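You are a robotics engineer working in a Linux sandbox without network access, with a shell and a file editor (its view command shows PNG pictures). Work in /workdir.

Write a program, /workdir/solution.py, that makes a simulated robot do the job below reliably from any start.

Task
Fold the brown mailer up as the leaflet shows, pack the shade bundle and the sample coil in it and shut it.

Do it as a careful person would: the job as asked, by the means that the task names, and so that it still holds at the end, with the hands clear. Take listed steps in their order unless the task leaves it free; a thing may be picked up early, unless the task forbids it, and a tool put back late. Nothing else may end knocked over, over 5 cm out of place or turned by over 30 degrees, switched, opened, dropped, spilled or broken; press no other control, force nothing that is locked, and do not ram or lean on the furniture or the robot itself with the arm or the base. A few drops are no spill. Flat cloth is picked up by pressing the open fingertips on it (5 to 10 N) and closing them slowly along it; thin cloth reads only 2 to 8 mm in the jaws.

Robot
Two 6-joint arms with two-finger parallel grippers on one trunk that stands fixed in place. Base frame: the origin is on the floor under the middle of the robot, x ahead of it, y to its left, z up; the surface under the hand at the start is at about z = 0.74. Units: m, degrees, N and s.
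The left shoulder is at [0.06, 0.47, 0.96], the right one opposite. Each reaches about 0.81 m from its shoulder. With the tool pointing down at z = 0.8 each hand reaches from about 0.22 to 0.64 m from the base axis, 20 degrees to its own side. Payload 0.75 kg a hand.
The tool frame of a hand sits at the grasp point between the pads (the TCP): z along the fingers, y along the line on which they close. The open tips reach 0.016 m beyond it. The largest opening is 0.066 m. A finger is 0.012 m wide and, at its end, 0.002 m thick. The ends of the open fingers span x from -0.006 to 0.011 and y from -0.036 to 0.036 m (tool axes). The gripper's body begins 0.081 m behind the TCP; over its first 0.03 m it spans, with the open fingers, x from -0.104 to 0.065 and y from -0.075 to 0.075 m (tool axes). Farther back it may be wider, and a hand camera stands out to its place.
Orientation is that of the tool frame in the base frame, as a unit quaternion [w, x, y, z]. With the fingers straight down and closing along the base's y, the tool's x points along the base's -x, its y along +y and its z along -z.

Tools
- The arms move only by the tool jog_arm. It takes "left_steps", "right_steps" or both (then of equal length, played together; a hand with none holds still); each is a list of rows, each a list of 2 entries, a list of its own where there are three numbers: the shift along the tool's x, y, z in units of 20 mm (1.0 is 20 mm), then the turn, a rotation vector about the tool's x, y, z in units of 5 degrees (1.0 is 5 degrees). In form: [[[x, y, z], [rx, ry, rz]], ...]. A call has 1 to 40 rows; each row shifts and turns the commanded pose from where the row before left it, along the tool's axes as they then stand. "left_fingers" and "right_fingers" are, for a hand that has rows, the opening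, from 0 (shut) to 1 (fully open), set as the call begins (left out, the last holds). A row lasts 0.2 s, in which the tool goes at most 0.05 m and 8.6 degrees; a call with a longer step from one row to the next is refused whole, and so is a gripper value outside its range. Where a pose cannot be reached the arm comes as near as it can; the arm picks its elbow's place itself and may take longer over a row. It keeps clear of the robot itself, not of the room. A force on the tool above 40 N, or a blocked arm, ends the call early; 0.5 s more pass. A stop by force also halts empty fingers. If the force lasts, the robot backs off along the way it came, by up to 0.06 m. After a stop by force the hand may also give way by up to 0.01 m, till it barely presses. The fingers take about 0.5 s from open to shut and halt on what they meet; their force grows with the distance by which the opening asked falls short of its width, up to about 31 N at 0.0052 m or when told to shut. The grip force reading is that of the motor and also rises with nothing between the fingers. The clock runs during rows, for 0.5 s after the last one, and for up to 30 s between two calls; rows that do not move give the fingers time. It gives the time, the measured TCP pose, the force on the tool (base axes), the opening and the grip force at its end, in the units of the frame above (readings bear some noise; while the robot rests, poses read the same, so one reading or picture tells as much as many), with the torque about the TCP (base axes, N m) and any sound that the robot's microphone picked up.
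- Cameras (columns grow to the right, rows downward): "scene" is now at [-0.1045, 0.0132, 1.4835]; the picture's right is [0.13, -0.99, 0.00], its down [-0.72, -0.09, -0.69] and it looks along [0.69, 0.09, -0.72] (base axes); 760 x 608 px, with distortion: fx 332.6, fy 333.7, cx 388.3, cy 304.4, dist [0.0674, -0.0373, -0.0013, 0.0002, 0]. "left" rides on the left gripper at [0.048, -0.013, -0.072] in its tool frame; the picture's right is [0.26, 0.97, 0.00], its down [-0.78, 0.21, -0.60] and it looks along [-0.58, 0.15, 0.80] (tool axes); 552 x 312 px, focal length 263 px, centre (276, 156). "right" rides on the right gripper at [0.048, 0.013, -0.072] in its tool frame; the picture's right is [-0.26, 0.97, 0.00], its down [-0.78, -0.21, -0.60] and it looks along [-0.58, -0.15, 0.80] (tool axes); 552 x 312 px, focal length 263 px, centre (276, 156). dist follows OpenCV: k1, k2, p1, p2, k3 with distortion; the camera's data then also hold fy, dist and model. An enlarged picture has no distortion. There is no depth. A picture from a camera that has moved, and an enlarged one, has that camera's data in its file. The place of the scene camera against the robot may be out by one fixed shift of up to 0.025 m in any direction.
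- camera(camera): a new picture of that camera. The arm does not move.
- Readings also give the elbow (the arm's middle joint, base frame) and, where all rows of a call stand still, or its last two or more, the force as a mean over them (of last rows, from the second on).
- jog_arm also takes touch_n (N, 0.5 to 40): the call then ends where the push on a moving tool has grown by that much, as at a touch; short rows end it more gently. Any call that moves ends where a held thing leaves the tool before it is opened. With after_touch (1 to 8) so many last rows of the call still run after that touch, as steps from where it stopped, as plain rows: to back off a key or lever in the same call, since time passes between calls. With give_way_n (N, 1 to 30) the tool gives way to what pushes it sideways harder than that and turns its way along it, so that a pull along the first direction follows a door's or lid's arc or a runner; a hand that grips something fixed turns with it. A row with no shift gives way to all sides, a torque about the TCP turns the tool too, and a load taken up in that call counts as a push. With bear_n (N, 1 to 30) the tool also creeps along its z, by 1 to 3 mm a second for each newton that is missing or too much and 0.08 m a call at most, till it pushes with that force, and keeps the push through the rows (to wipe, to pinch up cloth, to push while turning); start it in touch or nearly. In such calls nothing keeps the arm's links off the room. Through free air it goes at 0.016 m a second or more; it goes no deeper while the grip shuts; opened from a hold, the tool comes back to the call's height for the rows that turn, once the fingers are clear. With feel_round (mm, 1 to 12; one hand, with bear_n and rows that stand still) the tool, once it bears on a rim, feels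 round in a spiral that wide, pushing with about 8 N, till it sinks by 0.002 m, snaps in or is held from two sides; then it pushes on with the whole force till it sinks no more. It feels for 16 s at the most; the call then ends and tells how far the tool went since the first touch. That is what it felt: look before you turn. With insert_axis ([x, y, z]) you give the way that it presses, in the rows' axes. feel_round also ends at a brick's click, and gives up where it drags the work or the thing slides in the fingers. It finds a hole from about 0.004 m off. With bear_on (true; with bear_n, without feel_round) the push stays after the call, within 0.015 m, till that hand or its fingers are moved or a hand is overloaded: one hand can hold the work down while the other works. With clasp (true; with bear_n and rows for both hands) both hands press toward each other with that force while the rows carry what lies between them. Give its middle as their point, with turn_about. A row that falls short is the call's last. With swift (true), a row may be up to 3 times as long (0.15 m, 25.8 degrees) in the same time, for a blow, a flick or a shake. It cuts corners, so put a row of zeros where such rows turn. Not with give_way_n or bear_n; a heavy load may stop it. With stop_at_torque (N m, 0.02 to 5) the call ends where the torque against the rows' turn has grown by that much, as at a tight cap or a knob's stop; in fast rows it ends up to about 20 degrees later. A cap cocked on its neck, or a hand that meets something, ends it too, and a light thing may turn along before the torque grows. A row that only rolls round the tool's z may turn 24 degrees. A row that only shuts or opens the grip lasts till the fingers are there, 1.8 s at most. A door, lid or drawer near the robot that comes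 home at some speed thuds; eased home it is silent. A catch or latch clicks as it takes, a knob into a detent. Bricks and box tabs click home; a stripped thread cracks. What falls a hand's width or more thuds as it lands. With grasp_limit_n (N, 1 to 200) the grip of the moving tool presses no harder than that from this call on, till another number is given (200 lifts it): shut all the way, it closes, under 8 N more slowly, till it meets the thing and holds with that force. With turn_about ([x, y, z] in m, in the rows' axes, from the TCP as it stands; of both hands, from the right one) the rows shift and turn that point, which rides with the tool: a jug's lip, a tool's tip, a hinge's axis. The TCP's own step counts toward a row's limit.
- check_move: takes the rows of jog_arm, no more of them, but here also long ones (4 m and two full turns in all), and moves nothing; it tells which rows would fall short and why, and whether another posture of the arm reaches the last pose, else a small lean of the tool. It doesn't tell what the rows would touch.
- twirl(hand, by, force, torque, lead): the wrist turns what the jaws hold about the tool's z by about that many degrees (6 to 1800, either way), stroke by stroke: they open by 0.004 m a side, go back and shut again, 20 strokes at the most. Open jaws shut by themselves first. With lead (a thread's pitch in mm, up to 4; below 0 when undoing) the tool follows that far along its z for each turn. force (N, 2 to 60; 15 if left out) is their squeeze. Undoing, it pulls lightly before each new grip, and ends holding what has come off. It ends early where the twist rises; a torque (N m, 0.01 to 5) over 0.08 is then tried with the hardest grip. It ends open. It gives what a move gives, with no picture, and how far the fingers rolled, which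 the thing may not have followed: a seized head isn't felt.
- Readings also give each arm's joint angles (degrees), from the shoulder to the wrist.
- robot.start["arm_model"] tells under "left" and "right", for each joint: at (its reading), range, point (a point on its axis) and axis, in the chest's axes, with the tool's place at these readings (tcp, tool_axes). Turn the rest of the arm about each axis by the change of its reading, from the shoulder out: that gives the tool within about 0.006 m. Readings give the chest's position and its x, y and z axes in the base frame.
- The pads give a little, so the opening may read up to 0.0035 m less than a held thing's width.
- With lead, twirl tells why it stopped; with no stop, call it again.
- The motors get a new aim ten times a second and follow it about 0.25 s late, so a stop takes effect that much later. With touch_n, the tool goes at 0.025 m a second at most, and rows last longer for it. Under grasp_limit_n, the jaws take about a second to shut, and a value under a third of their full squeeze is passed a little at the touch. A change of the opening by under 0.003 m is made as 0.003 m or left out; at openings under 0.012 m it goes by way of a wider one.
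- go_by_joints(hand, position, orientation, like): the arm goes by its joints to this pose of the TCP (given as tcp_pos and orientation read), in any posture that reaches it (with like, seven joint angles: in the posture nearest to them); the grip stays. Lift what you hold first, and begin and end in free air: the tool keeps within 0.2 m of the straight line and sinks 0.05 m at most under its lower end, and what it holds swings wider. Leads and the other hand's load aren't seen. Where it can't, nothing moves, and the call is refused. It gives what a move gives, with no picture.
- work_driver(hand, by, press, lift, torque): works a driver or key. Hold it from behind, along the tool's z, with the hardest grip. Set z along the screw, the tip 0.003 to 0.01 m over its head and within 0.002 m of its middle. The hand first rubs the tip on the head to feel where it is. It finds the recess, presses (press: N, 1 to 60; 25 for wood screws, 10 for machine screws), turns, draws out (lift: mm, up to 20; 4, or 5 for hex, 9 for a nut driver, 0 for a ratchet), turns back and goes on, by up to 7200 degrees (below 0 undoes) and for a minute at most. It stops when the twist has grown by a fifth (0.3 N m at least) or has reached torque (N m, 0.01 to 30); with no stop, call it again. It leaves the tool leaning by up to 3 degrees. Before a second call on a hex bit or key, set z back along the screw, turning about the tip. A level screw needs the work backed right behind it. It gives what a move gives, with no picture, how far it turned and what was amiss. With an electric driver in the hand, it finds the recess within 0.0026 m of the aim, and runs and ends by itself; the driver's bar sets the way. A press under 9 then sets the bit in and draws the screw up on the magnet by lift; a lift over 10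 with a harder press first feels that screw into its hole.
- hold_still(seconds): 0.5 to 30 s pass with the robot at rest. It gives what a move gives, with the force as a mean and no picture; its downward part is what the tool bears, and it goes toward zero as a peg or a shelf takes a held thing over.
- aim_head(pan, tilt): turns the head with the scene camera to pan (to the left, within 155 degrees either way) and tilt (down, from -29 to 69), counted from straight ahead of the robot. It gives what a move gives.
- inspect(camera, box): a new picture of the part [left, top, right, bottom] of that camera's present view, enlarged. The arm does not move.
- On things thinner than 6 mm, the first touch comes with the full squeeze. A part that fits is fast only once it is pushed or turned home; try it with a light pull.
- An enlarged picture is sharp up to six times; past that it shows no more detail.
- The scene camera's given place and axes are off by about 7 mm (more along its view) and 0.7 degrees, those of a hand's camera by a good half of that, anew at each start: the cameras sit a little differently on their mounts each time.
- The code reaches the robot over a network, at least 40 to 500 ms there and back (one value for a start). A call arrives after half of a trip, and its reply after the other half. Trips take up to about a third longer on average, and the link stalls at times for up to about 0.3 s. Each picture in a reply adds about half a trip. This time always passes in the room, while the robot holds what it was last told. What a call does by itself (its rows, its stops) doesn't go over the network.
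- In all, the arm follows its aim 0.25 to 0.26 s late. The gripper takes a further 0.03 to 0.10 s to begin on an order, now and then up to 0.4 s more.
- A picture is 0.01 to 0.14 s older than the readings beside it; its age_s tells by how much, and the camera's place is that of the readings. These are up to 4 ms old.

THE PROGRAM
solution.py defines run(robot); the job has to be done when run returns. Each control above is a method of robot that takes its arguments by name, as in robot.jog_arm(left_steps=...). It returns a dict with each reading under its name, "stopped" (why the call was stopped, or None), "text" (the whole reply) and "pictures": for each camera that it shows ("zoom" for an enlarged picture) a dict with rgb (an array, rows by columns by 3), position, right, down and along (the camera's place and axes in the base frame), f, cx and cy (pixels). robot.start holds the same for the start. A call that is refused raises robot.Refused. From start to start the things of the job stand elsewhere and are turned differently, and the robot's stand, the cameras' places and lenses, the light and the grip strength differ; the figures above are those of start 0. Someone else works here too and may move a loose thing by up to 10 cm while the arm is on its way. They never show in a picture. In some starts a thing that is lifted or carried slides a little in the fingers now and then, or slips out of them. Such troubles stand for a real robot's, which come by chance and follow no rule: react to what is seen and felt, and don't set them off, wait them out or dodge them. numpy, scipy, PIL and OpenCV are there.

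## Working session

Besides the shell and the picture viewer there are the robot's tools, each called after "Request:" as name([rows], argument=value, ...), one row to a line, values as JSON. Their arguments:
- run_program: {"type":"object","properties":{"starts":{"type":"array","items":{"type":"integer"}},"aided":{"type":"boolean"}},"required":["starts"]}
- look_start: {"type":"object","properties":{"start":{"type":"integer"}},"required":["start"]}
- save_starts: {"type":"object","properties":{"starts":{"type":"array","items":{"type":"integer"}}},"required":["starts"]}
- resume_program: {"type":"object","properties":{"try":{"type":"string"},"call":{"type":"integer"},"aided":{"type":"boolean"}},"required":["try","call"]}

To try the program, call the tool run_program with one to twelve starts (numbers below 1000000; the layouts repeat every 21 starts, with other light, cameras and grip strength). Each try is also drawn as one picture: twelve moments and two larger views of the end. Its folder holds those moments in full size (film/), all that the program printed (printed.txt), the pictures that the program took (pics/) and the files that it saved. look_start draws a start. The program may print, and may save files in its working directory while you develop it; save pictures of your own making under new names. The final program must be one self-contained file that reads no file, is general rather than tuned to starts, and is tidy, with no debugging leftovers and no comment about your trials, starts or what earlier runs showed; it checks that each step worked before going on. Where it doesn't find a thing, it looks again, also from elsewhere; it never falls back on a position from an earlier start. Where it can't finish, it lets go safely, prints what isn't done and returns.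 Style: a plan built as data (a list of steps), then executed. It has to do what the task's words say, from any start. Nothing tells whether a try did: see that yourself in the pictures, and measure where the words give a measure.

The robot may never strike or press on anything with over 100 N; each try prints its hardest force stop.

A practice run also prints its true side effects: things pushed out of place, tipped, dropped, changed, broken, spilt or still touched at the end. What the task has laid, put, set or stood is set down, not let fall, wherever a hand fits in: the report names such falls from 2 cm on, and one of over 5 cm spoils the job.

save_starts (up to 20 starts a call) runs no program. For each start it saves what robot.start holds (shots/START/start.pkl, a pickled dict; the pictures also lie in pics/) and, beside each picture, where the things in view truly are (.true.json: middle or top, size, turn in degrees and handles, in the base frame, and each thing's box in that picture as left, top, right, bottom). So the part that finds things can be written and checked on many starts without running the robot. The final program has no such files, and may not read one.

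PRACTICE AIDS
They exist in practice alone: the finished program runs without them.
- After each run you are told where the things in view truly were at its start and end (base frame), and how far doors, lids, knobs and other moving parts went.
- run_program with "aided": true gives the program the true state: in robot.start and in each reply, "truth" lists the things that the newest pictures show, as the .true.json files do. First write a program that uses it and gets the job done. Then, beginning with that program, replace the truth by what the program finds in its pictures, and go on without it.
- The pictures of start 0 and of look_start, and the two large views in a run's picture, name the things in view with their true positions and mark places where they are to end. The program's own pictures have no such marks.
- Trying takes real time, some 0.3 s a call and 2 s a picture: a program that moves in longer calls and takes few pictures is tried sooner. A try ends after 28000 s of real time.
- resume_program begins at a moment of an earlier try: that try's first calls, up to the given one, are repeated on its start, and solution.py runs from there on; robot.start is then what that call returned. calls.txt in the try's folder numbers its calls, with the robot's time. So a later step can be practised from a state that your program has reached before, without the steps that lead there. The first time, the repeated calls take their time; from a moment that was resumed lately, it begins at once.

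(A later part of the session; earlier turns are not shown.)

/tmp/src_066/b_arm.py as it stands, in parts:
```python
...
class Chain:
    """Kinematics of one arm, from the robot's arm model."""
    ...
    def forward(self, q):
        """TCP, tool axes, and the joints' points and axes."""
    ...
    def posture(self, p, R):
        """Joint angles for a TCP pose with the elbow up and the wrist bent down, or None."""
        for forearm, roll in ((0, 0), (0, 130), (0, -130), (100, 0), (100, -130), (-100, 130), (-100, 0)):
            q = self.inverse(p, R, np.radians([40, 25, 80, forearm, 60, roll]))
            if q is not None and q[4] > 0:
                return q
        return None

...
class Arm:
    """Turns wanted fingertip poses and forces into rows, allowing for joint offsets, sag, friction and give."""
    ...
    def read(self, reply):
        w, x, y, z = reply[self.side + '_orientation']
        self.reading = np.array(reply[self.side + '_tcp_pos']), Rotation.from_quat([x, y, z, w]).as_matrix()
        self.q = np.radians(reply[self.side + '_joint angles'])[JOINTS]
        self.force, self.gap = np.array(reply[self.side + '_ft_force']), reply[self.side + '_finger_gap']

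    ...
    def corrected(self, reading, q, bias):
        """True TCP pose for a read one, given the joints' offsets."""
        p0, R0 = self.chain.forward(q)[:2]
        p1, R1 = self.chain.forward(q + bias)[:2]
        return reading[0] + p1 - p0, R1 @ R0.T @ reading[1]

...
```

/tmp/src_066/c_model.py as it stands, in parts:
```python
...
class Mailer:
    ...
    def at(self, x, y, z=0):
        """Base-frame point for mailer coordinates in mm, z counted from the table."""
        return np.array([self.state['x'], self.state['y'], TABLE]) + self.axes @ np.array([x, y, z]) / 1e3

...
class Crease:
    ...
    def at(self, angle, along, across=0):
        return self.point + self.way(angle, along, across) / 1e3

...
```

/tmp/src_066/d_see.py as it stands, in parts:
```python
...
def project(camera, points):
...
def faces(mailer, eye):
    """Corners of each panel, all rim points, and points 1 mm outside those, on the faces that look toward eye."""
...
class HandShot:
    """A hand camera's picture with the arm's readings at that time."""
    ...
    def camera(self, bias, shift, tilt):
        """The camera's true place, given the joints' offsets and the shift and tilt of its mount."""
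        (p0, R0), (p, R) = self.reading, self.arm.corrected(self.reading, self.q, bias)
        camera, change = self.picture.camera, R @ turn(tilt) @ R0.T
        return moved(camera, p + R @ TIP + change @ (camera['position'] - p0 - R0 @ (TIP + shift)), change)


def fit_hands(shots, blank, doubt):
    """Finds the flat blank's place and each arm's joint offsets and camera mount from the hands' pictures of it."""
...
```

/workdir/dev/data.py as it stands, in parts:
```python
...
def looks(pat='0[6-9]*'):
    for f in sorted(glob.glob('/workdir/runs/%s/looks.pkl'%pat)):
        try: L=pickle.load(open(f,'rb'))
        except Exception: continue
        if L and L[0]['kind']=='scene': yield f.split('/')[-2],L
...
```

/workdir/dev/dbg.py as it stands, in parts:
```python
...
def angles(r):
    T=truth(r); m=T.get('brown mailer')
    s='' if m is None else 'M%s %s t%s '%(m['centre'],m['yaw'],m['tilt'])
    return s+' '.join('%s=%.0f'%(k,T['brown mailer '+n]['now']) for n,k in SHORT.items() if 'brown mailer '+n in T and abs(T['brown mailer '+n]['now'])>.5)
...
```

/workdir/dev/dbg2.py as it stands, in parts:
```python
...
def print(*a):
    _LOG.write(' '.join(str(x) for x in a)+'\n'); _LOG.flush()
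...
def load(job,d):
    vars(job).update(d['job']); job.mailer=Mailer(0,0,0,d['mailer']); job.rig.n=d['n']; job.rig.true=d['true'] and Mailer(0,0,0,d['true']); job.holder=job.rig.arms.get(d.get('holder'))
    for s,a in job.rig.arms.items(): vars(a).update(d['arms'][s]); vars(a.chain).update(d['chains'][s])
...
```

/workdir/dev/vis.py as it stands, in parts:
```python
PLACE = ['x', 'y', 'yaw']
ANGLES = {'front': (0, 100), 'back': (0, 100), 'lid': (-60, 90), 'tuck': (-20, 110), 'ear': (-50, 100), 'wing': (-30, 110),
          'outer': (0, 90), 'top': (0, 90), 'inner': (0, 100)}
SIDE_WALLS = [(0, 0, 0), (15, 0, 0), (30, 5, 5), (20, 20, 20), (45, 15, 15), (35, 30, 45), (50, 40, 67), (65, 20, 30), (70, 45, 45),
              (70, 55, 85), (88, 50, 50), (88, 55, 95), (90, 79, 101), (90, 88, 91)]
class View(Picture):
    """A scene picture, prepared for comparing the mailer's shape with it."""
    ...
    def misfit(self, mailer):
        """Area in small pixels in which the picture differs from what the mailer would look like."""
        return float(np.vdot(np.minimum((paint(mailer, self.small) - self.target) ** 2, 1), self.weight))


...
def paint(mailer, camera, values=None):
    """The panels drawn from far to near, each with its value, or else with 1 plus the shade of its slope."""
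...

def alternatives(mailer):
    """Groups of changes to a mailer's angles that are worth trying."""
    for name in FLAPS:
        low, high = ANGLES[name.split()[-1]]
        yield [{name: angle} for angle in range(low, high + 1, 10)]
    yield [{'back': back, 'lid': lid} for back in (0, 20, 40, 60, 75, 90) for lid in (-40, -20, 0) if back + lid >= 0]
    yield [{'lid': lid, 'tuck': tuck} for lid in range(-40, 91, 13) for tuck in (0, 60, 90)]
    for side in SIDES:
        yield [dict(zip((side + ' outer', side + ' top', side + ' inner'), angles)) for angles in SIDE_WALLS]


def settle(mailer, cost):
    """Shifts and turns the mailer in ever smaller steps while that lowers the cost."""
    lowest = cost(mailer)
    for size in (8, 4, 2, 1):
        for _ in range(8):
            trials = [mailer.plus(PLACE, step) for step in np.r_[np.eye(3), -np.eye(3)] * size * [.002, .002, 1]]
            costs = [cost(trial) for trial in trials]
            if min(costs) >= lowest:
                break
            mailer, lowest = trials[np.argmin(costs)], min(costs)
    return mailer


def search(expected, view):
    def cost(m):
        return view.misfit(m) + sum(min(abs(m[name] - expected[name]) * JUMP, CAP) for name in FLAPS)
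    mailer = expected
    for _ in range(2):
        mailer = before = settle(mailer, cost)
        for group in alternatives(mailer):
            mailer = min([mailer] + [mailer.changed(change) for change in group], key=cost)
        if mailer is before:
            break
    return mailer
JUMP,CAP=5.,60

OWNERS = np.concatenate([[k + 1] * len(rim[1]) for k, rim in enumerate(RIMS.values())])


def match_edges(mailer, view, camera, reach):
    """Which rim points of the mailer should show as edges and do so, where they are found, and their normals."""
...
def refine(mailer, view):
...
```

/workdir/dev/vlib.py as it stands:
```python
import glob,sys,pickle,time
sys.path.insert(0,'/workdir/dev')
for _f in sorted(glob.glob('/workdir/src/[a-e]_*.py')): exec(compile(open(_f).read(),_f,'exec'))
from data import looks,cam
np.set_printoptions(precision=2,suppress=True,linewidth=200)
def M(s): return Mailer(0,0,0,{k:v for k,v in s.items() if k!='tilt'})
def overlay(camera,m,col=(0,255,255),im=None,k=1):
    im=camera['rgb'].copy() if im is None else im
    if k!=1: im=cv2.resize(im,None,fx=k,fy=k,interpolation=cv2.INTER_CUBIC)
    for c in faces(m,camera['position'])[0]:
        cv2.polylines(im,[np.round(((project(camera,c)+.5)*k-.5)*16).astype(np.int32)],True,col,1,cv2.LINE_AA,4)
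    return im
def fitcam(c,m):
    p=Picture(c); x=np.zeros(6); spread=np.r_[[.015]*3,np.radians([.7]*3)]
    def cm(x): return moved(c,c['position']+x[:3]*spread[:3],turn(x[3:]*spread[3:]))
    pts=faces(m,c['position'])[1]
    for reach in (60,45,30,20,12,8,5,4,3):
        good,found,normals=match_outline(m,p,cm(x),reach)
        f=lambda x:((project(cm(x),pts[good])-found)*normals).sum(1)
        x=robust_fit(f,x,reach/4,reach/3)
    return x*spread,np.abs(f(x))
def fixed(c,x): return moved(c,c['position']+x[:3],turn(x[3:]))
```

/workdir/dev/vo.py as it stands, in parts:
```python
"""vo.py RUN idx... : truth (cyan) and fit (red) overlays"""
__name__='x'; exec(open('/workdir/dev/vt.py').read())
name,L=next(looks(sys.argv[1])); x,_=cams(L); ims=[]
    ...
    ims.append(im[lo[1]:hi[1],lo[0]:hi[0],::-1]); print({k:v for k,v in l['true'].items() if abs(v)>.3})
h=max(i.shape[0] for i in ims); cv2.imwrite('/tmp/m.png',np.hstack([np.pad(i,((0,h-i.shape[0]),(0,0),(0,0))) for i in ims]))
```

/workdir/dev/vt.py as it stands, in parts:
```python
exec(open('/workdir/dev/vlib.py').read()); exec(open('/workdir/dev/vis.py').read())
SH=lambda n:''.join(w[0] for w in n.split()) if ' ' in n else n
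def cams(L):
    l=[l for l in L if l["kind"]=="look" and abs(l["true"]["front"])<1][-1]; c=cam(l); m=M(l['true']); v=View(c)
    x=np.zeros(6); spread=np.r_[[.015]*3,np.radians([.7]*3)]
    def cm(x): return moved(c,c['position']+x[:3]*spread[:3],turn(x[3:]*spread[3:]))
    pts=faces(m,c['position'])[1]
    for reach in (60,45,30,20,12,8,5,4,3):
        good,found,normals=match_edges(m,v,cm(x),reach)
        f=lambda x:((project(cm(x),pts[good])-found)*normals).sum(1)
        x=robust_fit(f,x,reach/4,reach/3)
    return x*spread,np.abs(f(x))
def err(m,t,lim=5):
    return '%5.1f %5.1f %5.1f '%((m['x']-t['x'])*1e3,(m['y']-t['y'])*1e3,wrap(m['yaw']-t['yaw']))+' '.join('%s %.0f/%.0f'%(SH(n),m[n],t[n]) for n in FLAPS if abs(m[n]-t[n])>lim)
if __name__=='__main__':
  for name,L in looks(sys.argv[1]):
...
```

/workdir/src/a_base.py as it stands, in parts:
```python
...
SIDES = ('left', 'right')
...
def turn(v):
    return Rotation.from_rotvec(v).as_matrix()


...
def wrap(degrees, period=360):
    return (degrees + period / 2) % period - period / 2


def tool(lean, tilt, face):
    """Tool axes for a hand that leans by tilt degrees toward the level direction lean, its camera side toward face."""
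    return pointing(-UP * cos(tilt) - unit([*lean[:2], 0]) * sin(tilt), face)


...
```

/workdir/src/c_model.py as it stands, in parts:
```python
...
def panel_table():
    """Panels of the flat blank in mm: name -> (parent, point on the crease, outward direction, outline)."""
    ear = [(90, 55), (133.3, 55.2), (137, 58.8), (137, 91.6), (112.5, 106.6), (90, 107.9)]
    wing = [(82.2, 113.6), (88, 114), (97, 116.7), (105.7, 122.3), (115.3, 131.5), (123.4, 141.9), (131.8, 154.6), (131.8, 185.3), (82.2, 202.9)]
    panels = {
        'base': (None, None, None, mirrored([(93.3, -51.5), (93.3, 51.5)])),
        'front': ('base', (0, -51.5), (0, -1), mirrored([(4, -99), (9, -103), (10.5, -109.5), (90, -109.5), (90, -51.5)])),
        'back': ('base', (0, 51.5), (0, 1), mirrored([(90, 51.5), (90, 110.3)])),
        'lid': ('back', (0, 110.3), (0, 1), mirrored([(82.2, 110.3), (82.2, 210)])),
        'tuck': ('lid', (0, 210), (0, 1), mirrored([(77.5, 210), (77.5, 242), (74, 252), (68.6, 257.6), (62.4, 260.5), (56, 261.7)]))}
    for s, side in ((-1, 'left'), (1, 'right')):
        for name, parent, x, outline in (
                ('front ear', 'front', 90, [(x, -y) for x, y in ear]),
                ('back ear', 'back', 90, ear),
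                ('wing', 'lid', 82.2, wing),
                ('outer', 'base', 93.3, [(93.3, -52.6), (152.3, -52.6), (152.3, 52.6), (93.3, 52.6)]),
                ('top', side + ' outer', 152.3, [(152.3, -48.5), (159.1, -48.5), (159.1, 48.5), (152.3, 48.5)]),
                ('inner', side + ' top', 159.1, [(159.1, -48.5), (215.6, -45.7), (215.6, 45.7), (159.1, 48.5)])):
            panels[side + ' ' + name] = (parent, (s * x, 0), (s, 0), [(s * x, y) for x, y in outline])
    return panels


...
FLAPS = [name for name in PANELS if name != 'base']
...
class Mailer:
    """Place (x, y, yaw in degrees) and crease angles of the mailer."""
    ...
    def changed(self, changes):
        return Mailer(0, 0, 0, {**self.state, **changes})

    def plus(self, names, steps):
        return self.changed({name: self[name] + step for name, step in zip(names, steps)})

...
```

```bash
cd /workdir && sed -i 's/(93.3, -52.6), (152.3, -52.6), (152.3, 52.6), (93.3, 52.6)/(93.3, -52.2), (152.3, -52.2), (152.3, 52.2), (93.3, 52.2)/' src/c_model.py && python3 - <<'E'
s=open('dev/vt.py').read()
s=s.replace('''l=[l for l in L if l["kind"]=="look" and abs(l["true"]["front"])<1][-1]''','''l=[l for l in L if l["kind"]=="look" and abs(l["true"]["front"])<1][0]''')
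s=s[:s.index("if __name__")]+'''
def chain(job):
    name,L=job; x,mis=cams(L); out=[]; E=[]; prev=None
    for i,l in enumerate(L):
        if l['kind']!='look': continue
        v=View(fixed(cam(l),x)); t=M(l['true']); g=M(l['guess']); t0=time.time()
        if prev: g=g.changed({n:prev[1][n] for n in FLAPS if g[n]==prev[0][n]}).plus(PLACE,[prev[1]['x']-prev[0]['x'],prev[1]['y']-prev[0]['y'],wrap(prev[1]['yaw']-prev[0]['yaw'])])
        b=fit_mailer(g,v); prev=t,b
        e=np.array([(b['x']-t['x'])*1e3,(b['y']-t['y'])*1e3,wrap(b['yaw']-t['yaw'])]+[b[n]-t[n] for n in FLAPS]); E.append(e)
        lim=np.array([2.5,2.5,1.2]+[22 if 'ear' in n else 4 if n=='back' else 6 if n=='lid' else 10 for n in FLAPS])
        if (np.abs(e)>lim).any(): out.append('  %d %s %4.0f %4.0f %.1fs %s'%(i,l['step'][:22].ljust(22),v.misfit(t),v.misfit(b),time.time()-t0,err(b,t,7)+' b%+.0f'%e[4]))
    return name,out,E
if __name__=='__main__':
  from multiprocessing import Pool
  A=[]
  for name,out,E in Pool(2).imap(chain,list(looks(sys.argv[1]))):
    print(name,np.mean(E,0)[:3]); A+=E; print('\\n'.join(out[:int(sys.argv[2]) if len(sys.argv)>2 else 99]))
  print(' '.join('%s %.1f/%.1f'%(SH(n),*np.percentile(np.abs(a),[50,95])) for n,a in zip(PLACE+FLAPS,np.transpose(A))))
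'''
open('dev/vt.py','w').write(s)
open('dev/vis.py','a').write('''

def fit_mailer(expected, view):
    return refine(search(expected, view), view)
''')
E
export OMP_NUM_THREADS=1; time python3 dev/vt.py '0[6-9]*' 7
```

```text
067_start1 [-0.19 -0.11 -0.44]
  23 roll the right side wa 1861 1888 0.3s   0.6  -0.7  -0.3 lfe 90/71 rt 80/70 ri 101/108 b+1
  24 lock the right side wa 1891 1862 0.6s   0.4  -0.4  -0.7 lfe 90/71 rt 90/70 ri 90/107 b+1
  25 lock the right side wa 1952 1902 0.3s   0.9   0.3  -0.5 lfe 90/71 rt 90/70 ri 90/106 b+1
  26 lock the right side wa 2023 1960 0.6s   0.7   0.2  -0.1 lfe 90/71 rfe 20/88 rbe 20/86 rt 89/50 ri 89/64 b+1
067_start3 [ 0.29 -0.85  0.28]

067_start4 [ 0.27 -0.19 -0.03]
  29 lock the left side wal 2140 2072 0.6s   1.6  -0.4  -0.0 lt 90/70 li 90/107 b+1
  30 lock the left side wal 2126 2076 0.3s   0.8  -0.3  -0.1 lt 90/70 li 90/106 b+0
  31 lock the left side wal 2851 2193 0.6s  -2.5  -0.4  -0.1 lfe 29/89 lo 57/90 lt 10/71 li 94/64 b-3
071_start0 [6.43 7.43 5.01]
  10 fold up the front wall 2030 2085 0.7s  -0.4  -1.7   0.1 front 1/24 b+0
  13 fold up the back wall  2312 2752 0.8s   3.2  13.5   2.2 front 80/69 back 52/73 lid -0/-22 lbe -0/-7 rbe -0/-7 rw 10/0 b-21
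  14 turn the mailer to fac 1889 1910 0.6s   0.7  -1.0   0.3 back 59/68 lid -1/-22 lbe -0/-7 rbe -0/-7 rw 9/0 b-9
  15 fold in the left front 1814 1895 0.5s   0.3  -1.2   0.3 back 58/68 lid -1/-22 rbe -0/-7 rw 9/0 b-9
  16 fold in the left front 1831 1889 0.6s  -0.4  -1.1   0.1 back 59/68 lid -2/-22 rbe -0/-7 rw 9/0 b-9
  17 fold up the back wall  4360 3460 0.7s  74.9  88.4  55.9 front 91/56 back 104/66 lid 0/-22 tuck -20/-1 lfe 90/70 lbe 0/-7 lo 71/0 rw 10/0 b+38
071_start5 [ 100.48 -141.29    2.93]
  39 fold the right wing    6462 5671 0.8s 336.5 -389.4   2.2 lfe -10/89 rfe 60/89 rw 0/-7 b-0
  40 turn the mailer to fac 3011 10916 0.3s 336.5 -489.4  10.5 lfe -10/89 rfe 60/89 b-0
  41 fold the right wing    3013 10041 0.3s 337.5 -488.4  10.2 lfe -10/89 rfe 60/89 b-0
  42 fold the right wing    2999 9813 0.3s 339.5 -490.4   9.2 lfe -10/89 rfe 60/89 b+1
  43 crease the right wing  3003 9573 0.3s 341.5 -490.4  10.2 lid -30/-38 lfe -10/89 rfe 60/89 b+0
  44 fold the left wing     3038 10331 0.3s 340.5 -492.4  10.8 lid -30/-38 lfe -10/89 rfe 60/89 b+0
  45 fold the left wing     2946 9613 0.3s 341.5 -492.4  11.2 lid -30/-38 lfe -10/89 rfe 60/89 b+0
071_start6 [-0.48 -0.19  0.44]
  10 lift the back wall     1157 1837 0.9s -42.6 -10.7   0.8 front 62/72 back 54/0 lid -50/-0 lo 49/0 rw 34/0 b+54
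071_start8 [ 7.22  1.02 -5.93]
  7 lay the blank crosswis 1906 4041 0.5s  57.8  27.3 -33.5 front 46/-0 lfe 90/0 lo 91/0 li 91/0 rfe 38/-0 b-0
  8 lay the blank crosswis 1825 4043 0.5s  59.5   6.1 -33.3 front 50/0 lfe 91/0 lo 91/0 li 91/0 rfe 38/0 b+0
  9 lay the blank crosswis 1865 3822 0.6s  24.3   3.0 -28.0 front 54/0 lid 35/0 lfe 30/0 lw 71/0 lo 93/0 li 91/0 rfe 39/0 rw 20/0 b+1
  10 lay the blank crosswis 1807 3888 0.5s  20.7  -1.9 -27.4 front 55/0 lid 38/-0 tuck -20/0 lfe 30/0 lw 65/0 lo 94/0 li 91/0 rfe 40/0 rw 20/0 b+1
  11 fold up the front wall 1802 2098 0.6s -11.9  -0.5  -0.3 lid 16/-0 tuck -23/0 lfe 30/-1 lbe 31/0 lw 68/0 li 65/0 rfe 40/-1 rw 19/0 b-2
  12 lift the back wall     1956 2084 0.6s  -1.5  -1.7  -0.0 lid 10/1 tuck -20/1 lfe 30/-1 lbe 30/0 li 80/0 b-3
  13 fold up the back wall  1992 1984 0.5s   1.8  -0.7  -0.1 lfe 30/-1 li 83/0 b-0
076_start10 [-0.29  0.1   0.3 ]

076_start11 [-14.38  -0.15   0.  ]
  12 lift the back wall      695 1502 0.5s -43.3  -1.3   0.5 back 27/0 lfe -0/-8 rfe -1/-8 rw 19/0 ro 38/0 b+27
  13 lift the back wall      787 1576 0.5s -44.5  -0.0  -0.1 back 38/0 lid -14/-0 lfe -0/-8 rfe -1/-8 ro 40/0 b+37
  14 lift the back wall      835 1544 0.5s -42.7  -0.6   0.2 back 39/0 lid -20/-0 lfe -0/-8 rfe -1/-8 ro 36/0 b+38
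076_start12 [-15.72   0.44   0.03]
  10 lift the back wall     1837 2662 0.9s -41.7   1.6   0.1 back 37/0 lid -14/-0 ro 40/0 b+36
  11 lift the back wall     1811 2684 0.9s -41.3   0.3   1.2 back 38/0 lid -14/-0 ro 39/0 b+38
  12 lift the back wall     1826 2784 0.9s -41.3   0.6   1.2 back 38/0 lid -14/-0 ro 38/0 b+38
076_start9 [-6.27  1.27 -0.16]
  15 lift the back wall     2001 2672 0.8s -40.9   8.3  -0.7 back 51/0 lid -48/-0 lw 35/0 ro 37/0 b+51
  16 lift the back wall     2089 2549 0.5s -20.0   3.5  -0.1 front 61/69 back 35/0 lid -42/-0 tuck 29/0 lw 27/0 ro 13/0 b+34
  17 lift the back wall     2056 2429 0.6s -16.0   3.0  -0.3 back 30/0 lid -38/-0 tuck 29/1 lw 25/0 ro 11/0 b+30
080_start10 [-2.56  0.49  0.14]
  10 lift the back wall     2110 2756 1.0s -41.9   5.6  -0.7 back 49/-0 lid -45/0 lw 34/0 ro 39/0 b+49
  12 fold up the back wall  2092 2018 0.6s   0.0   0.7  -0.1 lbe -35/-14 rbe -36/-14 b+1
080_start11 [-0.79  0.32 -0.17]
  11 lift the back wall      892 2143 0.8s -60.6   5.1  -1.0 front 54/69 back 38/-0 tuck -20/0 lfe 0/-11 rfe -0/-8 ro 50/0 b+38
  12 lift the back wall      775 1005 0.8s  -0.4   0.0   0.2 tuck -18/2 lfe -0/-8 rfe -1/-8 b+3
  13 fold up the back wall   704  882 1.0s   0.6  -0.1   0.1 back 50/64 lid 10/-16 tuck -18/1 lfe -1/-8 rfe -1/-8 b-14
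080_start12 [-2.62  0.65 -0.38]
  9 lift the back wall     1850 2834 0.9s -53.3   6.1  -0.5 back 55/-0 lid -40/0 ro 39/0 b+55
080_start9 [-0.41  0.03 -0.13]
  11 lift the back wall     2061 2861 0.6s -42.4   5.0  -0.2 back 50/-0 lid -44/0 ro 42/0 b+50
085_start13 [-0.42 -0.69  0.44]
  24 roll the left side wal 1961 2065 0.7s  -2.9  -0.0   0.1  b-3
085_start14 [1.12 0.37 0.08]

085_start15 [1.24 0.73 0.26]
  19 roll the right side wa 1873 1741 0.7s   1.8   0.8  -0.1 lfe 90/75 rfe 29/88 rbe 20/87 rt 79/41 ri 101/66 b+1
  20 set the back wall upri 1788 1662 0.8s   2.0   0.6   0.3 lfe 90/75 rfe 29/88 rbe 20/86 rt 78/41 ri 101/66 b+1
  21 set the back wall upri 1707 1561 0.9s   1.7   0.4  -0.1 lfe 90/75 rfe 29/88 rbe 20/86 rt 78/41 ri 100/66 b+1
  22 set the back wall upri 1587 1529 0.4s   0.1   0.5   0.0 lfe 90/75 rfe 30/88 rbe 20/86 rt 78/41 ri 100/66 b-1
085_start16 [21.64 17.58  3.78]
  45 shut the lid           5981 3084 0.7s  52.8   7.1   0.2 back 19/91 lid 87/12 tuck 90/67 ro 76/90 b-72
  46 shut the lid           1915 1613 0.6s 377.1 309.2  71.7 back 20/90 lid 87/8 tuck 90/67 ro 80/90 b-70
  47 shut the lid           8237 8533 0.3s 376.1 326.2  72.7 back 20/90 lid 87/7 tuck 90/67 ro 80/90 b-70
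x 0.7/42.6 y 0.4/5.4 yaw 0.2/1.0 front 1.7/4.4 back 0.4/6.5 lid 0.7/13.8 tuck 0.7/2.6 lfe 1.0/20.8 lbe 0.8/4.5 lw 0.4/4.5 lo 0.3/4.2 lt 0.1/3.0 li 0.1/4.3 rfe 0.9/29.3 rbe 0.8/5.5 rw 0.6/5.3 ro 0.2/3.6 rt 0.1/6.3 ri 0.1/5.1
real	2m35.706s
user	4m50.793s
sys	0m1.155s
```

```bash
cd /workdir && cat > dev/crop.py <<'E'
"""crop.py x y z halfwidth cols RUN:idx ... : crops around a mailer point (x mirrored by idx sign)"""
__name__='x'; exec(open('/workdir/dev/vt.py').read())
x,y,z,w,cols=map(int,sys.argv[1:6]); ims=[]
for a in sys.argv[6:]:
    r,i=a.split(':'); s=-1 if i[0]=='-' else 1; name,L=next(looks(r)); l=L[abs(int(i))]; c=fixed(cam(l),cams(L)[0]); t=M(l['true'])
    u,v=project(c,t.at(x*s,y,z)).astype(int); im=np.pad(c['rgb'],((300,300),(300,300),(0,0)))[v+300-w:v+300+w,u+300-w:u+300+w,::-1]
    im=cv2.resize(im,(1800//cols,)*2,interpolation=cv2.INTER_CUBIC); im=(255*(im/255.)**.7).astype(np.uint8); sd='right ' if s>0 else 'left '
    cv2.putText(im,a+' %.0f/%.0f/%.0f'%tuple(t[sd+k] for k in('outer','top','inner')),(4,14),0,.5,(0,0,255),1); ims.append(im)
while len(ims)%cols: ims.append(ims[0]*0)
cv2.imwrite('/tmp/m.png',np.vstack([np.hstack(ims[i:i+cols]) for i in range(0,len(ims),cols)]))
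E
python3 dev/crop.py 90 0 40 110 4 085_start15:19 067_start1:23 067_start1:26 067_start4:-29 067_start4:-31 085_start14:22 085_start14:23 080_start10:20
```

```text
(no output)
```

View /tmp/m.png

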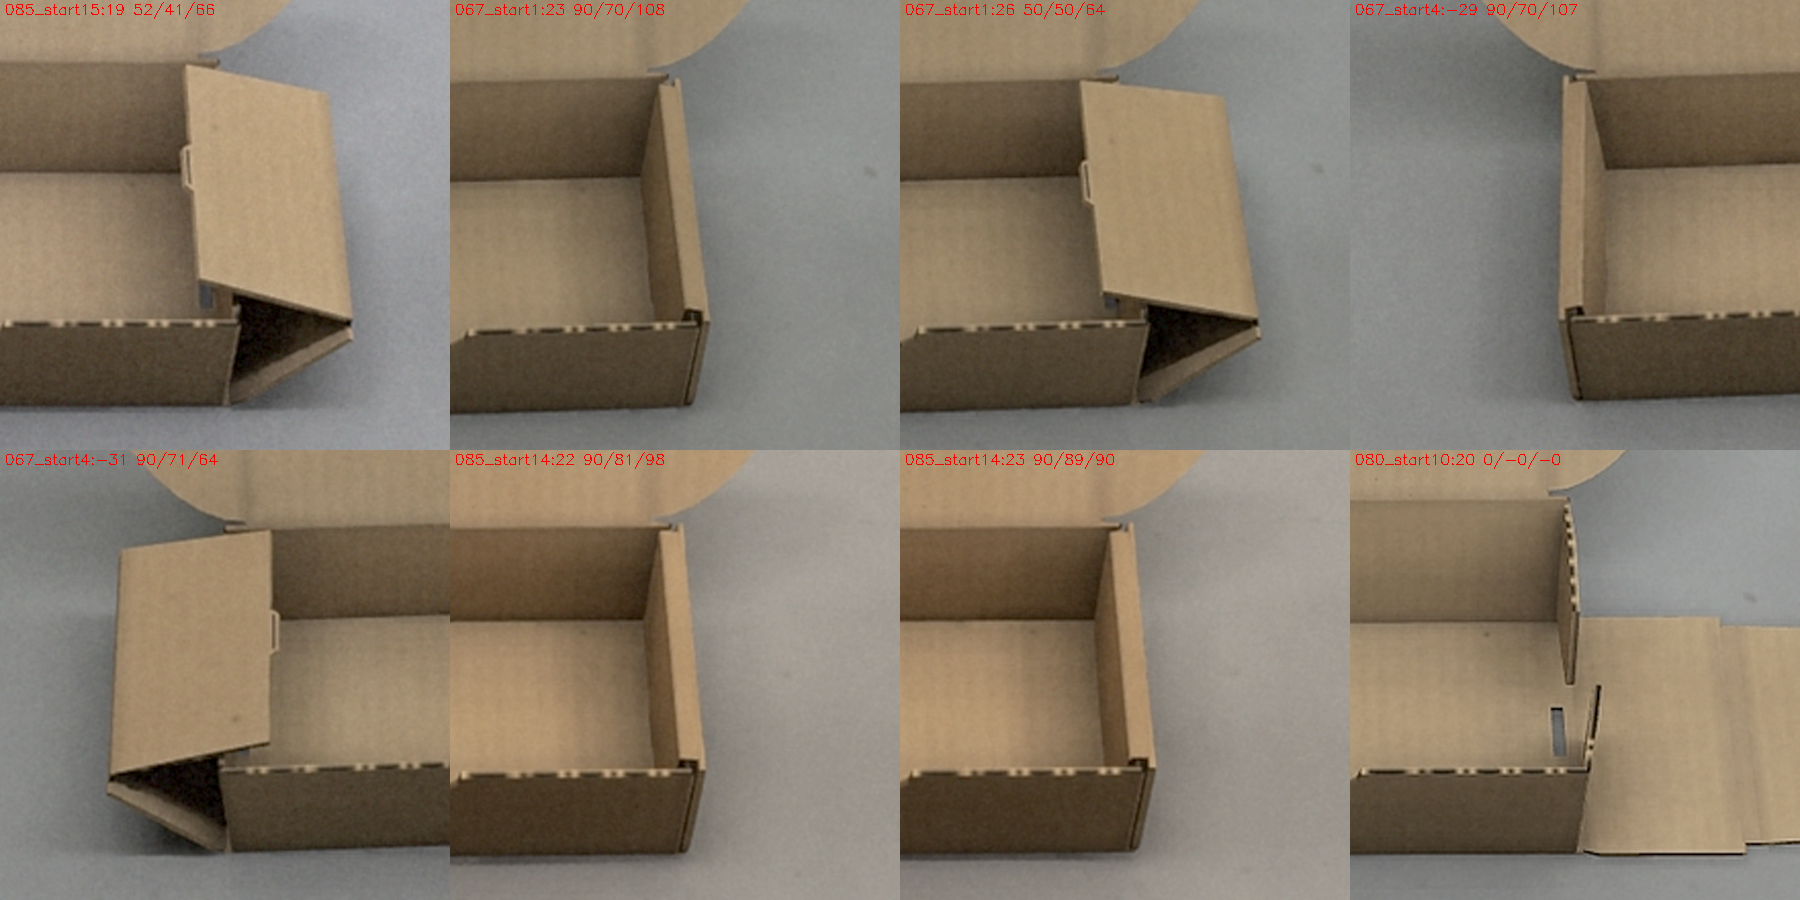

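```bash
cd /workdir && python3 - <<'E'
s=open('dev/vis.py').read()
a=s.index("def alternatives"); b=s.index("OWNERS =")
s=s[:a]+'''def alternatives(mailer):
    """The mailer with one flap, or one chain of flaps, at other angles."""
    changes = [{'back': back, 'lid': lid} for back in (0, 20, 40, 55, 70, 80, 90) for lid in (-40, -20, 0) if back + lid >= 0]
    if mailer['back'] > 70:
        changes += [{'lid': lid, 'tuck': tuck} for lid in range(-40, 91, 13) for tuck in (0, 60, 90)]
    loose = {'front': (0, 100), 'back': (0, 100), 'lid': (-60, 90), 'tuck': (-20, 110)}
    for side in SIDES:
        changes += [dict(zip((side + ' outer', side + ' top', side + ' inner'), angles)) for angles in SIDE_WALLS]
        loose[side + ' wing'] = (-30, 110)
        if mailer[side + ' outer'] < 30:
            loose.update({f'{side} {wall} ear': (-50, 100) for wall in ('front', 'back') if mailer[wall] > 50})
    changes += [{name: angle} for name, (low, high) in loose.items() for angle in range(low, high + 1, 10)]
    return [mailer.changed(change) for change in changes]


def settle(mailer, cost):
    """Shifts and turns the mailer in ever smaller steps while that lowers the cost."""
    lowest = cost(mailer)
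    for size in (8, 4, 2, 1):
        for _ in range(8):
            trials = [mailer.plus(PLACE, step) for step in np.r_[np.eye(3), -np.eye(3)] * size * [.002, .002, 1]]
            costs = [cost(trial) for trial in trials]
            if min(costs) >= lowest:
                break
            mailer, lowest = trials[np.argmin(costs)], min(costs)
    return mailer


def anywhere(mailer, cost):
    """The best place for the mailer within a hand's breadth or two, at any turn."""
    shifts = [(x, y) for x in np.arange(-.12, .13, .04) for y in np.arange(-.16, .17, .04)]
    places = [min((mailer.plus(PLACE, (*shift, yaw)) for shift in shifts), key=cost) for yaw in range(0, 360, 20)]
    return min((settle(place, cost) for place in sorted(places, key=cost)[:5]), key=cost)


def improve(mailer, cost):
    """Takes the best change of place or of angles, again and again."""
    for _ in range(10):
        best = min([settle(mailer, cost)] + alternatives(mailer), key=cost)
        if best is mailer:
            break
        mailer = best
    return mailer


def search(expected, before, view):
    """The state that explains the view best. It is sought far and wide unless the expected one does."""
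    def cost(m):
        return view.misfit(m) + sum(min(abs(m[name] - expected[name]) * 5, 60) for name in FLAPS)
    found = improve(expected, cost)
    if lies_at(found, expected, .02, 8) and all(abs(found[name] - expected[name]) < 15 for name in FLAPS):
        return found
    starts = [before, anywhere(before, cost), anywhere(expected, cost)]
    return min([found] + [improve(start, cost) for start in starts], key=cost)


def lies_at(mailer, goal, metres, degrees):
    return np.linalg.norm(mailer.at(0, 25) - goal.at(0, 25)) < metres and abs(wrap(mailer['yaw'] - goal['yaw'])) < degrees


'''+s[b:]
s=s.replace('''ANGLES = {'front': (0, 100), 'back': (0, 100), 'lid': (-60, 90), 'tuck': (-20, 110), 'ear': (-50, 100), 'wing': (-30, 110),
          'outer': (0, 90), 'top': (0, 90), 'inner': (0, 100)}
''','')
s=s[:s.index("def fit_mailer")]+'''def fit_mailer(expected, before, view):
    return refine(search(expected, before, view), view)
'''
s=s.replace("(50, 40, 67),","(51, 43, 66),")
open('dev/vis.py','w').write(s)
s=open('dev/vt.py').read()
s=s.replace("b=fit_mailer(g,v);","b=fit_mailer(g,prev[1] if prev else g,v);")
s=s.replace("""' b%+.0f'%e[4]))""","""' b%+.0f q%.2f'%(e[4],q)))""").replace("prev=t,b\n","prev=t,b; q=quality(b,v); Q.append(q)\n").replace("E=[]; prev","E=[]; Q=[]; prev")
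s=s.replace("return name,out,E","return name+' q %s'%np.sort(Q)[:4],out,E")
s=s.replace("def chain(","""def quality(m,v):
    p=paint(m,v.small)>0; return (v.weight*p*(v.target>0)).sum()/(v.weight*p).sum()
def chain(""")
s=s.replace("4 if n=='back' else","4 if n=='back' else 22 if n[-3:] in('top','ner') and t[n]>60 else")
open('dev/vt.py','w').write(s)
E
export OMP_NUM_THREADS=1; time python3 dev/vt.py '0[6-9]*' 7
```

```text
067_start1 q [0.98 0.99 0.99 0.99] [-0.28 -0.11 -0.45]

067_start3 q [0.98 0.98 0.99 0.99] [ 0.29 -0.86  0.29]

067_start4 q [0.98 0.98 0.98 0.98] [ 0.48 -0.17 -0.04]
  31 lock the left side wal 2851 2206 6.0s   0.2  -0.2  -0.2 lo 52/90 lt 47/71 b-0 q0.98
071_start0 q [0.94 0.97 0.99 0.99] [ 6.78 -2.9   1.5 ]
  10 fold up the front wall 2030 2086 0.8s  -0.3  -1.6   0.1 front 1/24 b-0 q0.99
  13 fold up the back wall  2312 2697 9.4s   5.2  14.1   1.5 front 82/69 back 52/73 lid -0/-22 lbe 0/-7 rbe 1/-7 b-21 q0.97
  14 turn the mailer to fac 1889 1909 1.1s   0.7  -0.9   0.2 back 59/68 lid -1/-22 lbe 0/-7 rbe 1/-7 b-9 q0.99
  15 fold in the left front 1814 1867 0.8s   0.2  -1.1   0.2 back 58/68 lid -0/-22 lbe -0/-7 rbe 1/-7 b-9 q0.99
  16 fold in the left front 1831 1879 1.5s  -0.6  -1.0   0.0 back 58/68 lid -0/-22 lbe -0/-7 rbe 1/-7 b-10 q0.99
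  17 fold up the back wall  4360 2346 10.2s  77.0 -36.6  14.9 front 91/56 back 52/66 lid -0/-22 lfe 90/70 lbe 29/-7 rbe 1/-6 b-14 q0.94
071_start5 q [0.89 0.92 0.93 0.93] [ 8.64 -2.96  3.14]
  39 fold the right wing    6462 3003 8.4s 226.8 -29.1  51.5 back 63/90 rw 0/-7 b-27 q0.95
  40 turn the mailer to fac 3011 5100 4.3s  96.0 -73.2  75.4 back 62/90 lo 30/90 lt 5/92 li 5/87 ro 99/90 b-28 q0.89
  41 fold the right wing    3013 2927 7.0s   1.1  -0.2   0.1 lo 35/90 lt 30/92 li 45/87 b-0 q0.94
  42 fold the right wing    2999 2856 0.5s   1.4   0.2  -0.4 lo 35/90 lt 30/92 li 45/87 b+0 q0.95
  43 crease the right wing  3003 2878 0.7s   1.6  -0.2   0.0 lo 35/90 lt 30/92 li 45/88 b+1 q0.94
  44 fold the left wing     3038 2927 5.0s   1.3  -0.8  -0.1 lt 56/92 li 95/87 b+0 q0.94
  45 fold the left wing     2946 2823 0.2s   1.4  -1.0   0.2 lt 56/92 li 94/87 b+0 q0.94
071_start6 q [0.92 0.94 0.95 0.95] [0.89 0.15 0.43]

071_start8 q [0.98 0.99 0.99 0.99] [ 0.13 -0.81 -0.16]
  26 roll the right side wa 2913 2286 5.8s   0.6  -0.8  -0.2 lfe 90/70 ro 52/90 rt 48/70 b+0 q0.99
076_start10 q [0.99 0.99 0.99 0.99] [-0.28  0.1   0.3 ]

076_start11 q [0.99 0.99 0.99 0.99] [ 0.11  0.15 -0.18]

076_start12 q [0.99 0.99 0.99 0.99] [-0.2   0.38 -0.45]

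076_start9 q [0.99 0.99 0.99 0.99] [ 0.2   0.08 -0.12]

080_start10 q [0.99 0.99 0.99 0.99] [-0.38  0.22  0.17]
  12 fold up the back wall  2092 1996 1.3s  -0.1   0.7  -0.1 lbe -35/-14 rbe -36/-14 b+1 q0.99
080_start11 q [0.93 0.94 0.94 0.95] [ 0.95  0.23 -0.14]
  12 lift the back wall      775  903 1.6s   1.9   0.3   0.2 tuck -9/2 rfe -1/-8 b+2 q0.99
  13 fold up the back wall   704 1108 11.9s   1.9  -0.0   0.0 back 43/64 lid 1/-16 tuck 40/1 rfe -1/-8 rw 50/1 b-21 q0.99
  14 fold up the back wall  1045 1323 1.1s   1.2   0.7  -0.2 lid -43/-33 tuck 40/1 lbe -36/-22 rbe -36/-22 rw 51/1 b-6 q0.97
  38 fold the tuck flap     2325 2234 1.1s   1.6  -0.3  -0.1 rw 1/-9 b-0 q0.95
080_start12 q [0.99 0.99 0.99 0.99] [ 0.24  0.35 -0.37]

080_start9 q [0.92 0.94 0.94 0.95] [ 0.75 -0.15 -0.1 ]

085_start13 q [0.92 0.94 0.94 0.95] [-0.23 -0.68  0.45]

085_start14 q [0.93 0.95 0.96 0.96] [1.13 0.36 0.08]

085_start15 q [0.98 0.98 0.98 0.99] [1.23 0.74 0.25]

085_start16 q [0.92 0.93 0.95 0.95] [-8.03 19.29 -6.79]
  45 shut the lid           5981 2991 7.9s  51.7   0.3  -0.1 back 13/91 lid 95/12 tuck 9/67 lo 82/90 b-78 q0.93
  46 shut the lid           1915  543 5.3s -186.3 353.3 -129.1 back 13/90 lid 95/8 tuck 9/67 lo 82/90 b-77 qnan
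  47 shut the lid           8237 8533 0.2s -187.3 354.3 -128.1 back 13/90 lid 95/7 tuck 9/67 lo 82/90 b-77 qnan
x 0.6/1.9 y 0.4/1.2 yaw 0.2/0.7 front 1.7/3.3 back 0.4/1.7 lid 0.6/2.9 tuck 0.7/4.6 lfe 0.8/20.3 lbe 0.7/4.6 lw 0.4/1.5 lo 0.3/4.0 lt 0.1/5.8 li 0.1/5.7 rfe 1.0/18.9 rbe 0.8/5.4 rw 0.6/5.1 ro 0.2/1.7 rt 0.1/5.3 ri 0.1/4.1/workdir/dev/vt.py:17: RuntimeWarning: invalid value encountered in scalar divide
  p=paint(m,v.small)>0; return (v.weight*p*(v.target>0)).sum()/(v.weight*p).sum()

real	7m12.104s
user	13m14.359s
sys	0m1.305s
```

```bash
cd /workdir && cat > /tmp/v.py <<'E'
__name__='x'; exec(open('/workdir/dev/vt.py').read())
name,L=next(looks('071_start0')); x=cams(L)[0]; l=L[10]; v=View(fixed(cam(l),x)); t=M(l['true']); print(l['true'])
print([(a,round(v.misfit(t.changed({'front':a})))) for a in range(0,50,6)])
ims=[overlay(v.camera,t)]
name,L=next(looks('080_start11')); x=cams(L)[0]; l=L[13]; v=View(fixed(cam(l),x)); t=M(l['true'])
for b in range(40,91,10): print(b,[round(v.misfit(t.changed({'back':b,'lid':a}))) for a in range(-50,11,10)])
ims.append(overlay(v.camera,t))
cv2.imwrite('/tmp/m.png',np.hstack(ims)[...,::-1])
E
python3 /tmp/v.py
```

```text
{'x': 0.359, 'y': 0.039, 'yaw': np.float64(-177.84472437920851), 'front': 24.1, 'back': 0.0, 'lid': 0.0, 'tuck': 0.3, 'left front ear': 0.0, 'left back ear': 0.1, 'left wing': 0.2, 'left outer': 0.1, 'left top': 0.0, 'left inner': 0.0, 'right front ear': 0.1, 'right back ear': 0.6, 'right wing': 0.2, 'right outer': 0.4, 'right top': 0.0, 'right inner': 0.0, 'tilt': 0}
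[(0, 2098), (6, 2094), (12, 2090), (18, 2068), (24, 2030), (30, 2042), (36, 2146), (42, 2304), (48, 2455)]
40 [3252, 3280, 3139, 2901, 2537, 2070, 1479]
50 [2952, 2839, 2597, 2232, 1808, 1135, 1303]
60 [2476, 2233, 1913, 1412, 725, 1733, 2742]
70 [2010, 1622, 1061, 1351, 2356, 3377, 4260]
80 [1422, 1099, 2072, 2948, 4074, 4737, 4907]
90 [1646, 2592, 3535, 4521, 4822, 4985, 5054]
```

View /tmp/m.png

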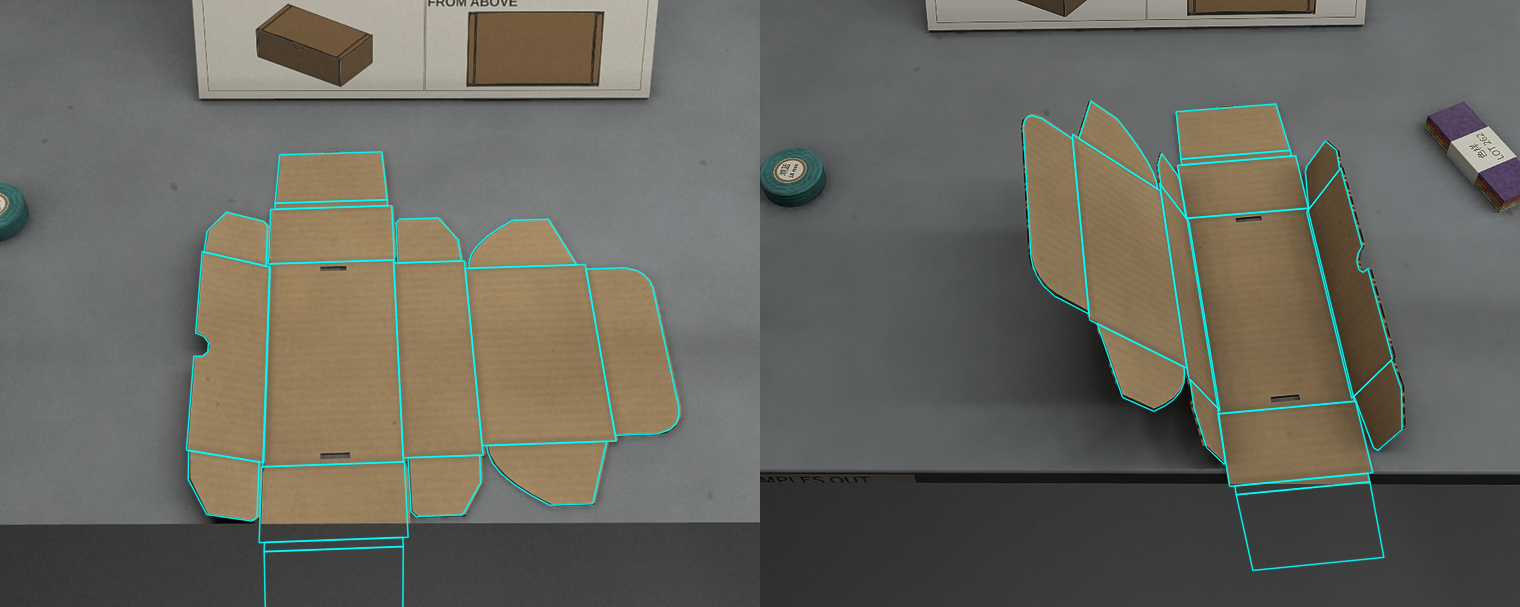

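```bash
cd /workdir && python3 - <<'E'
s=open('dev/vis.py').read()
a=s.index("def settle"); b=s.index("def anywhere")
s=s[:a]+'''def settle(mailer, cost, nudges=NUDGES):
    """Changes the mailer's place, back wall and lid in ever smaller steps while that lowers the cost."""
    lowest = cost(mailer)
    for size in (8, 4, 2, 1):
        for _ in range(8):
            trials = [mailer.plus(PLACE + ['back', 'lid'], step * size) for step in np.r_[nudges, -nudges]]
            costs = [cost(trial) for trial in trials]
            if min(costs) >= lowest:
                break
            mailer, lowest = trials[np.argmin(costs)], min(costs)
    return mailer


'''+s[b:]
s=s.replace("SIDE_WALLS =","NUDGES = np.array([(.002, 0, 0, 0, 0), (0, .002, 0, 0, 0), (0, 0, 1, 0, 0), (0, 0, 0, 0, 1.5), (0, 0, 0, 2, -3)])\nSIDE_WALLS =",1)
s=s.replace("settle(place, cost)","settle(place, cost, NUDGES[:3])")
s=s.replace("for back in (0, 20, 40, 55, 70, 80, 90) for lid in (-40, -20, 0) if back + lid >= 0]","for back in range(0, 91, 10) for lid in (-40, -30, -20, -10, 0) if back + 2 * lid >= 0]")
open('dev/vis.py','w').write(s)
s=open('dev/vt.py').read()
s=s.replace("p=paint(m,v.small)>0; return (v.weight*p*(v.target>0)).sum()/(v.weight*p).sum()","""good,found,normals=match_edges(m,v,v.camera,6); r=np.abs(((project(v.camera,faces(m,v.camera['position'])[1][good])-found)*normals).sum(1)); return (r<2).sum()/(len(r)+20)""")
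open('dev/vt.py','w').write(s)
E
export OMP_NUM_THREADS=1; time python3 dev/vt.py '0[78][015]_start*[0156]' 7
```

```text
071_start0 q [0.34 0.84 0.84 0.85] [ 6.13 -4.13  1.24]
  10 fold up the front wall 2030 2086 1.1s  -0.3  -1.6   0.1 front 1/24 b-0 q0.90
  17 fold up the back wall  4360 2386 10.7s  71.7 -35.6  12.9 front 91/56 lfe 90/70 b-3 q0.34
071_start5 q [0.26 0.31 0.34 0.36] [ 44.78  -1.84 -13.6 ]
  39 fold the right wing    6462 2911 9.1s 243.4 -20.6  34.5 back 10/90 b-80 q0.26
  40 turn the mailer to fac 3011 4840 8.8s 170.9 -33.8 160.2 back 10/90 lid -27/-34 rw 99/-7 ro 52/90 rt 45/87 ri 67/92 b-80 q0.34
  41 fold the right wing    3013 4457 7.3s 160.7 -26.9 161.4 back 15/90 lid -23/-34 tuck 110/59 rw 99/-7 ro 55/90 rt 45/87 ri 67/92 b-75 q0.36
  42 fold the right wing    2999 4375 0.8s 161.1 -23.8 161.6 back 15/89 lid -23/-35 tuck 109/59 ro 58/90 rt 45/87 ri 67/92 b-75 q0.31
  43 crease the right wing  3003 3627 9.5s 167.1   4.3 179.8 front 81/89 back 9/90 lid -26/-38 tuck 112/59 lw 64/0 ro 56/90 rt 45/87 ri 67/92 b-81 q0.54
  44 fold the left wing     3038 3705 7.0s 166.1   3.3 -179.6 front 81/89 back 8/90 lid -25/-38 tuck 113/59 lw 65/0 rw 74/99 ro 53/90 rt 45/87 ri 67/92 b-81 q0.67
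  45 fold the left wing     2946 3462 0.6s 165.9   6.7 -179.0 front 82/90 back 9/90 lid -25/-38 tuck 113/59 lw 65/0 rw 78/99 ro 46/90 rt 44/87 ri 67/92 b-81 q0.59
071_start6 q [0.73 0.76 0.77 0.78] [0.97 0.15 0.43]

080_start10 q [0.8  0.8  0.81 0.81] [-0.37  0.2   0.18]
  12 fold up the back wall  2092 1989 1.5s  -0.2   0.6  -0.1 lbe -35/-14 rbe -36/-14 b+1 q0.84
080_start11 q [0.75 0.76 0.76 0.78] [ 0.93  0.23 -0.16]

085_start15 q [0.76 0.79 0.79 0.8 ] [1.21 0.72 0.26]

085_start16 q [0.   0.   0.53 0.74] [-7.94 17.11 -6.77]
  45 shut the lid           5981 3037 7.7s  52.7  -0.6   0.0 back 20/91 lid 86/12 tuck 90/67 lo 81/90 b-71 q0.53
  46 shut the lid           1915  543 7.5s -185.3 312.4 -129.0 back 20/90 lid 86/8 tuck 90/67 lo 81/90 b-70 q0.00
  47 shut the lid           8237 8533 0.2s -186.3 313.4 -128.0 back 20/90 lid 86/7 tuck 90/67 lo 81/90 b-70 q0.00
x 0.9/162.1 y 0.5/6.8 yaw 0.3/160.5 front 1.9/5.7 back 0.5/71.5 lid 1.0/12.1 tuck 0.9/23.4 lfe 0.8/20.2 lbe 1.0/5.5 lw 0.5/4.8 lo 0.5/4.4 lt 0.1/3.4 li 0.1/4.1 rfe 1.0/10.2 rbe 0.8/6.0 rw 0.8/7.7 ro 0.3/5.8 rt 0.1/8.1 ri 0.1/5.4
real	3m56.984s
user	6m47.358s
sys	0m0.715s
```

```bash
cd /workdir && cat > /tmp/v.py <<'E'
__name__='x'; exec(open('/workdir/dev/vt.py').read())
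from multiprocessing import Pool
def one(job):
    name,L=job; d='/workdir/runs/'+name
    l=L[1]; v=View(cam(l)); t=M(l['true']); t0=time.time()
    m=anywhere(Mailer(.42,0,0),v.misfit); s=name+' scene '+err(m,t)+' %.1fs'%(time.time()-t0)
    st=pickle.load(open(sorted(glob.glob(d+'/state_*.pkl'),key=lambda f:int(f.split('_')[-1][:-4]))[0],'rb'))
    arms={}
    for side in SIDES:
        a=Arm.__new__(Arm); vars(a).update(st['arms'][side]); a.chain=Chain.__new__(Chain); vars(a.chain).update(st['chains'][side]); arms[side]=a
    shots=[]
    for side,c,reading,q in pickle.load(open(d+'/shots.pkl','rb')):
        arms[side].reading,arms[side].q=reading,q; shots.append(HandShot(arms[side],c))
    A=fit_hands(shots,t,.0005); B=fit_hands(shots,m,.02)
    s+=' | hands '+err(B[0],t)+' n %d/%d miss %s %s'%(len(B[2]),len(A[2]),np.percentile(B[2],[50,90]),np.percentile(A[2],[50,90]))
    D=[]
    for side,a in arms.items():
        for p,lean,tilt in (((.36,.1,.76),(0,1),42),((.31,.04,.78),(0,1),33),((.37,-.09,.8),(0,1),3),((.48,.1,.88),(0,1),70),((.36,.2,.75),(0,1),40)):
            q=a.chain.posture(np.array(p)*[1,a.sign,1],tool(np.array(lean)*[1,a.sign],tilt,(0,-a.sign,0))); r=a.chain.forward(q)[:2]
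            D.append([((a.corrected(r,q,X[1][side][0])[0]-X[0].at(0,0))@X[0].axes+X[0].at(0,0)@X[0].axes*0)*1e3 for X in(A,B)])
    D=np.array(D); return s+' tipdiff %s'%np.abs(D[:,0]-D[:,1]).max(0)
for s in Pool(2).imap(one,list(looks())): print(s)
E
export OMP_NUM_THREADS=1; time python3 /tmp/v.py
```

```text
Still running in the background as job /tmp/bash_jobs.1000/3a9fd4d6d006 (pid 10144).
```

```bash
cat /tmp/bash_jobs.1000/3a9fd4d6d006/stdout /tmp/bash_jobs.1000/3a9fd4d6d006/stderr; top -bn1 | head -12
```

```text
top - 03:56:54 up  6:53,  0 users,  load average: 0.00, 0.20, 0.56
Tasks: 84 total, 1 running, 83 sleep, 0 d-sleep, 0 stopped, 0 zombie
%Cpu(s):  2.3 us,  0.0 sy,  0.0 ni, 93.0 id,  2.3 wa,  0.0 hi,  0.0 si,  2.3 st 
MiB Mem :   3984.7 total,   3416.2 free,    635.7 used,    113.7 buff/cache     
MiB Swap:      0.0 total,      0.0 free,      0.0 used.   3349.1 avail Mem 

  PID USER      PR  NI    VIRT    RES    SHR S  %CPU  %MEM     TIME+ COMMAND
    1 root      10 -10   66868  14004   9888 S   0.0   0.3   1:20.50 process_a+
    2 root      20   0       0      0      0 S   0.0   0.0   0:00.00 kthreadd
    3 root      20   0       0      0      0 S   0.0   0.0   0:00.00 pool_work+
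    4 root       0 -20       0      0      0 I   0.0   0.0   0:00.00 kworker/R+
    5 root       0 -20       0      0      0 I   0.0   0.0   0:00.00 kworker/R+
```

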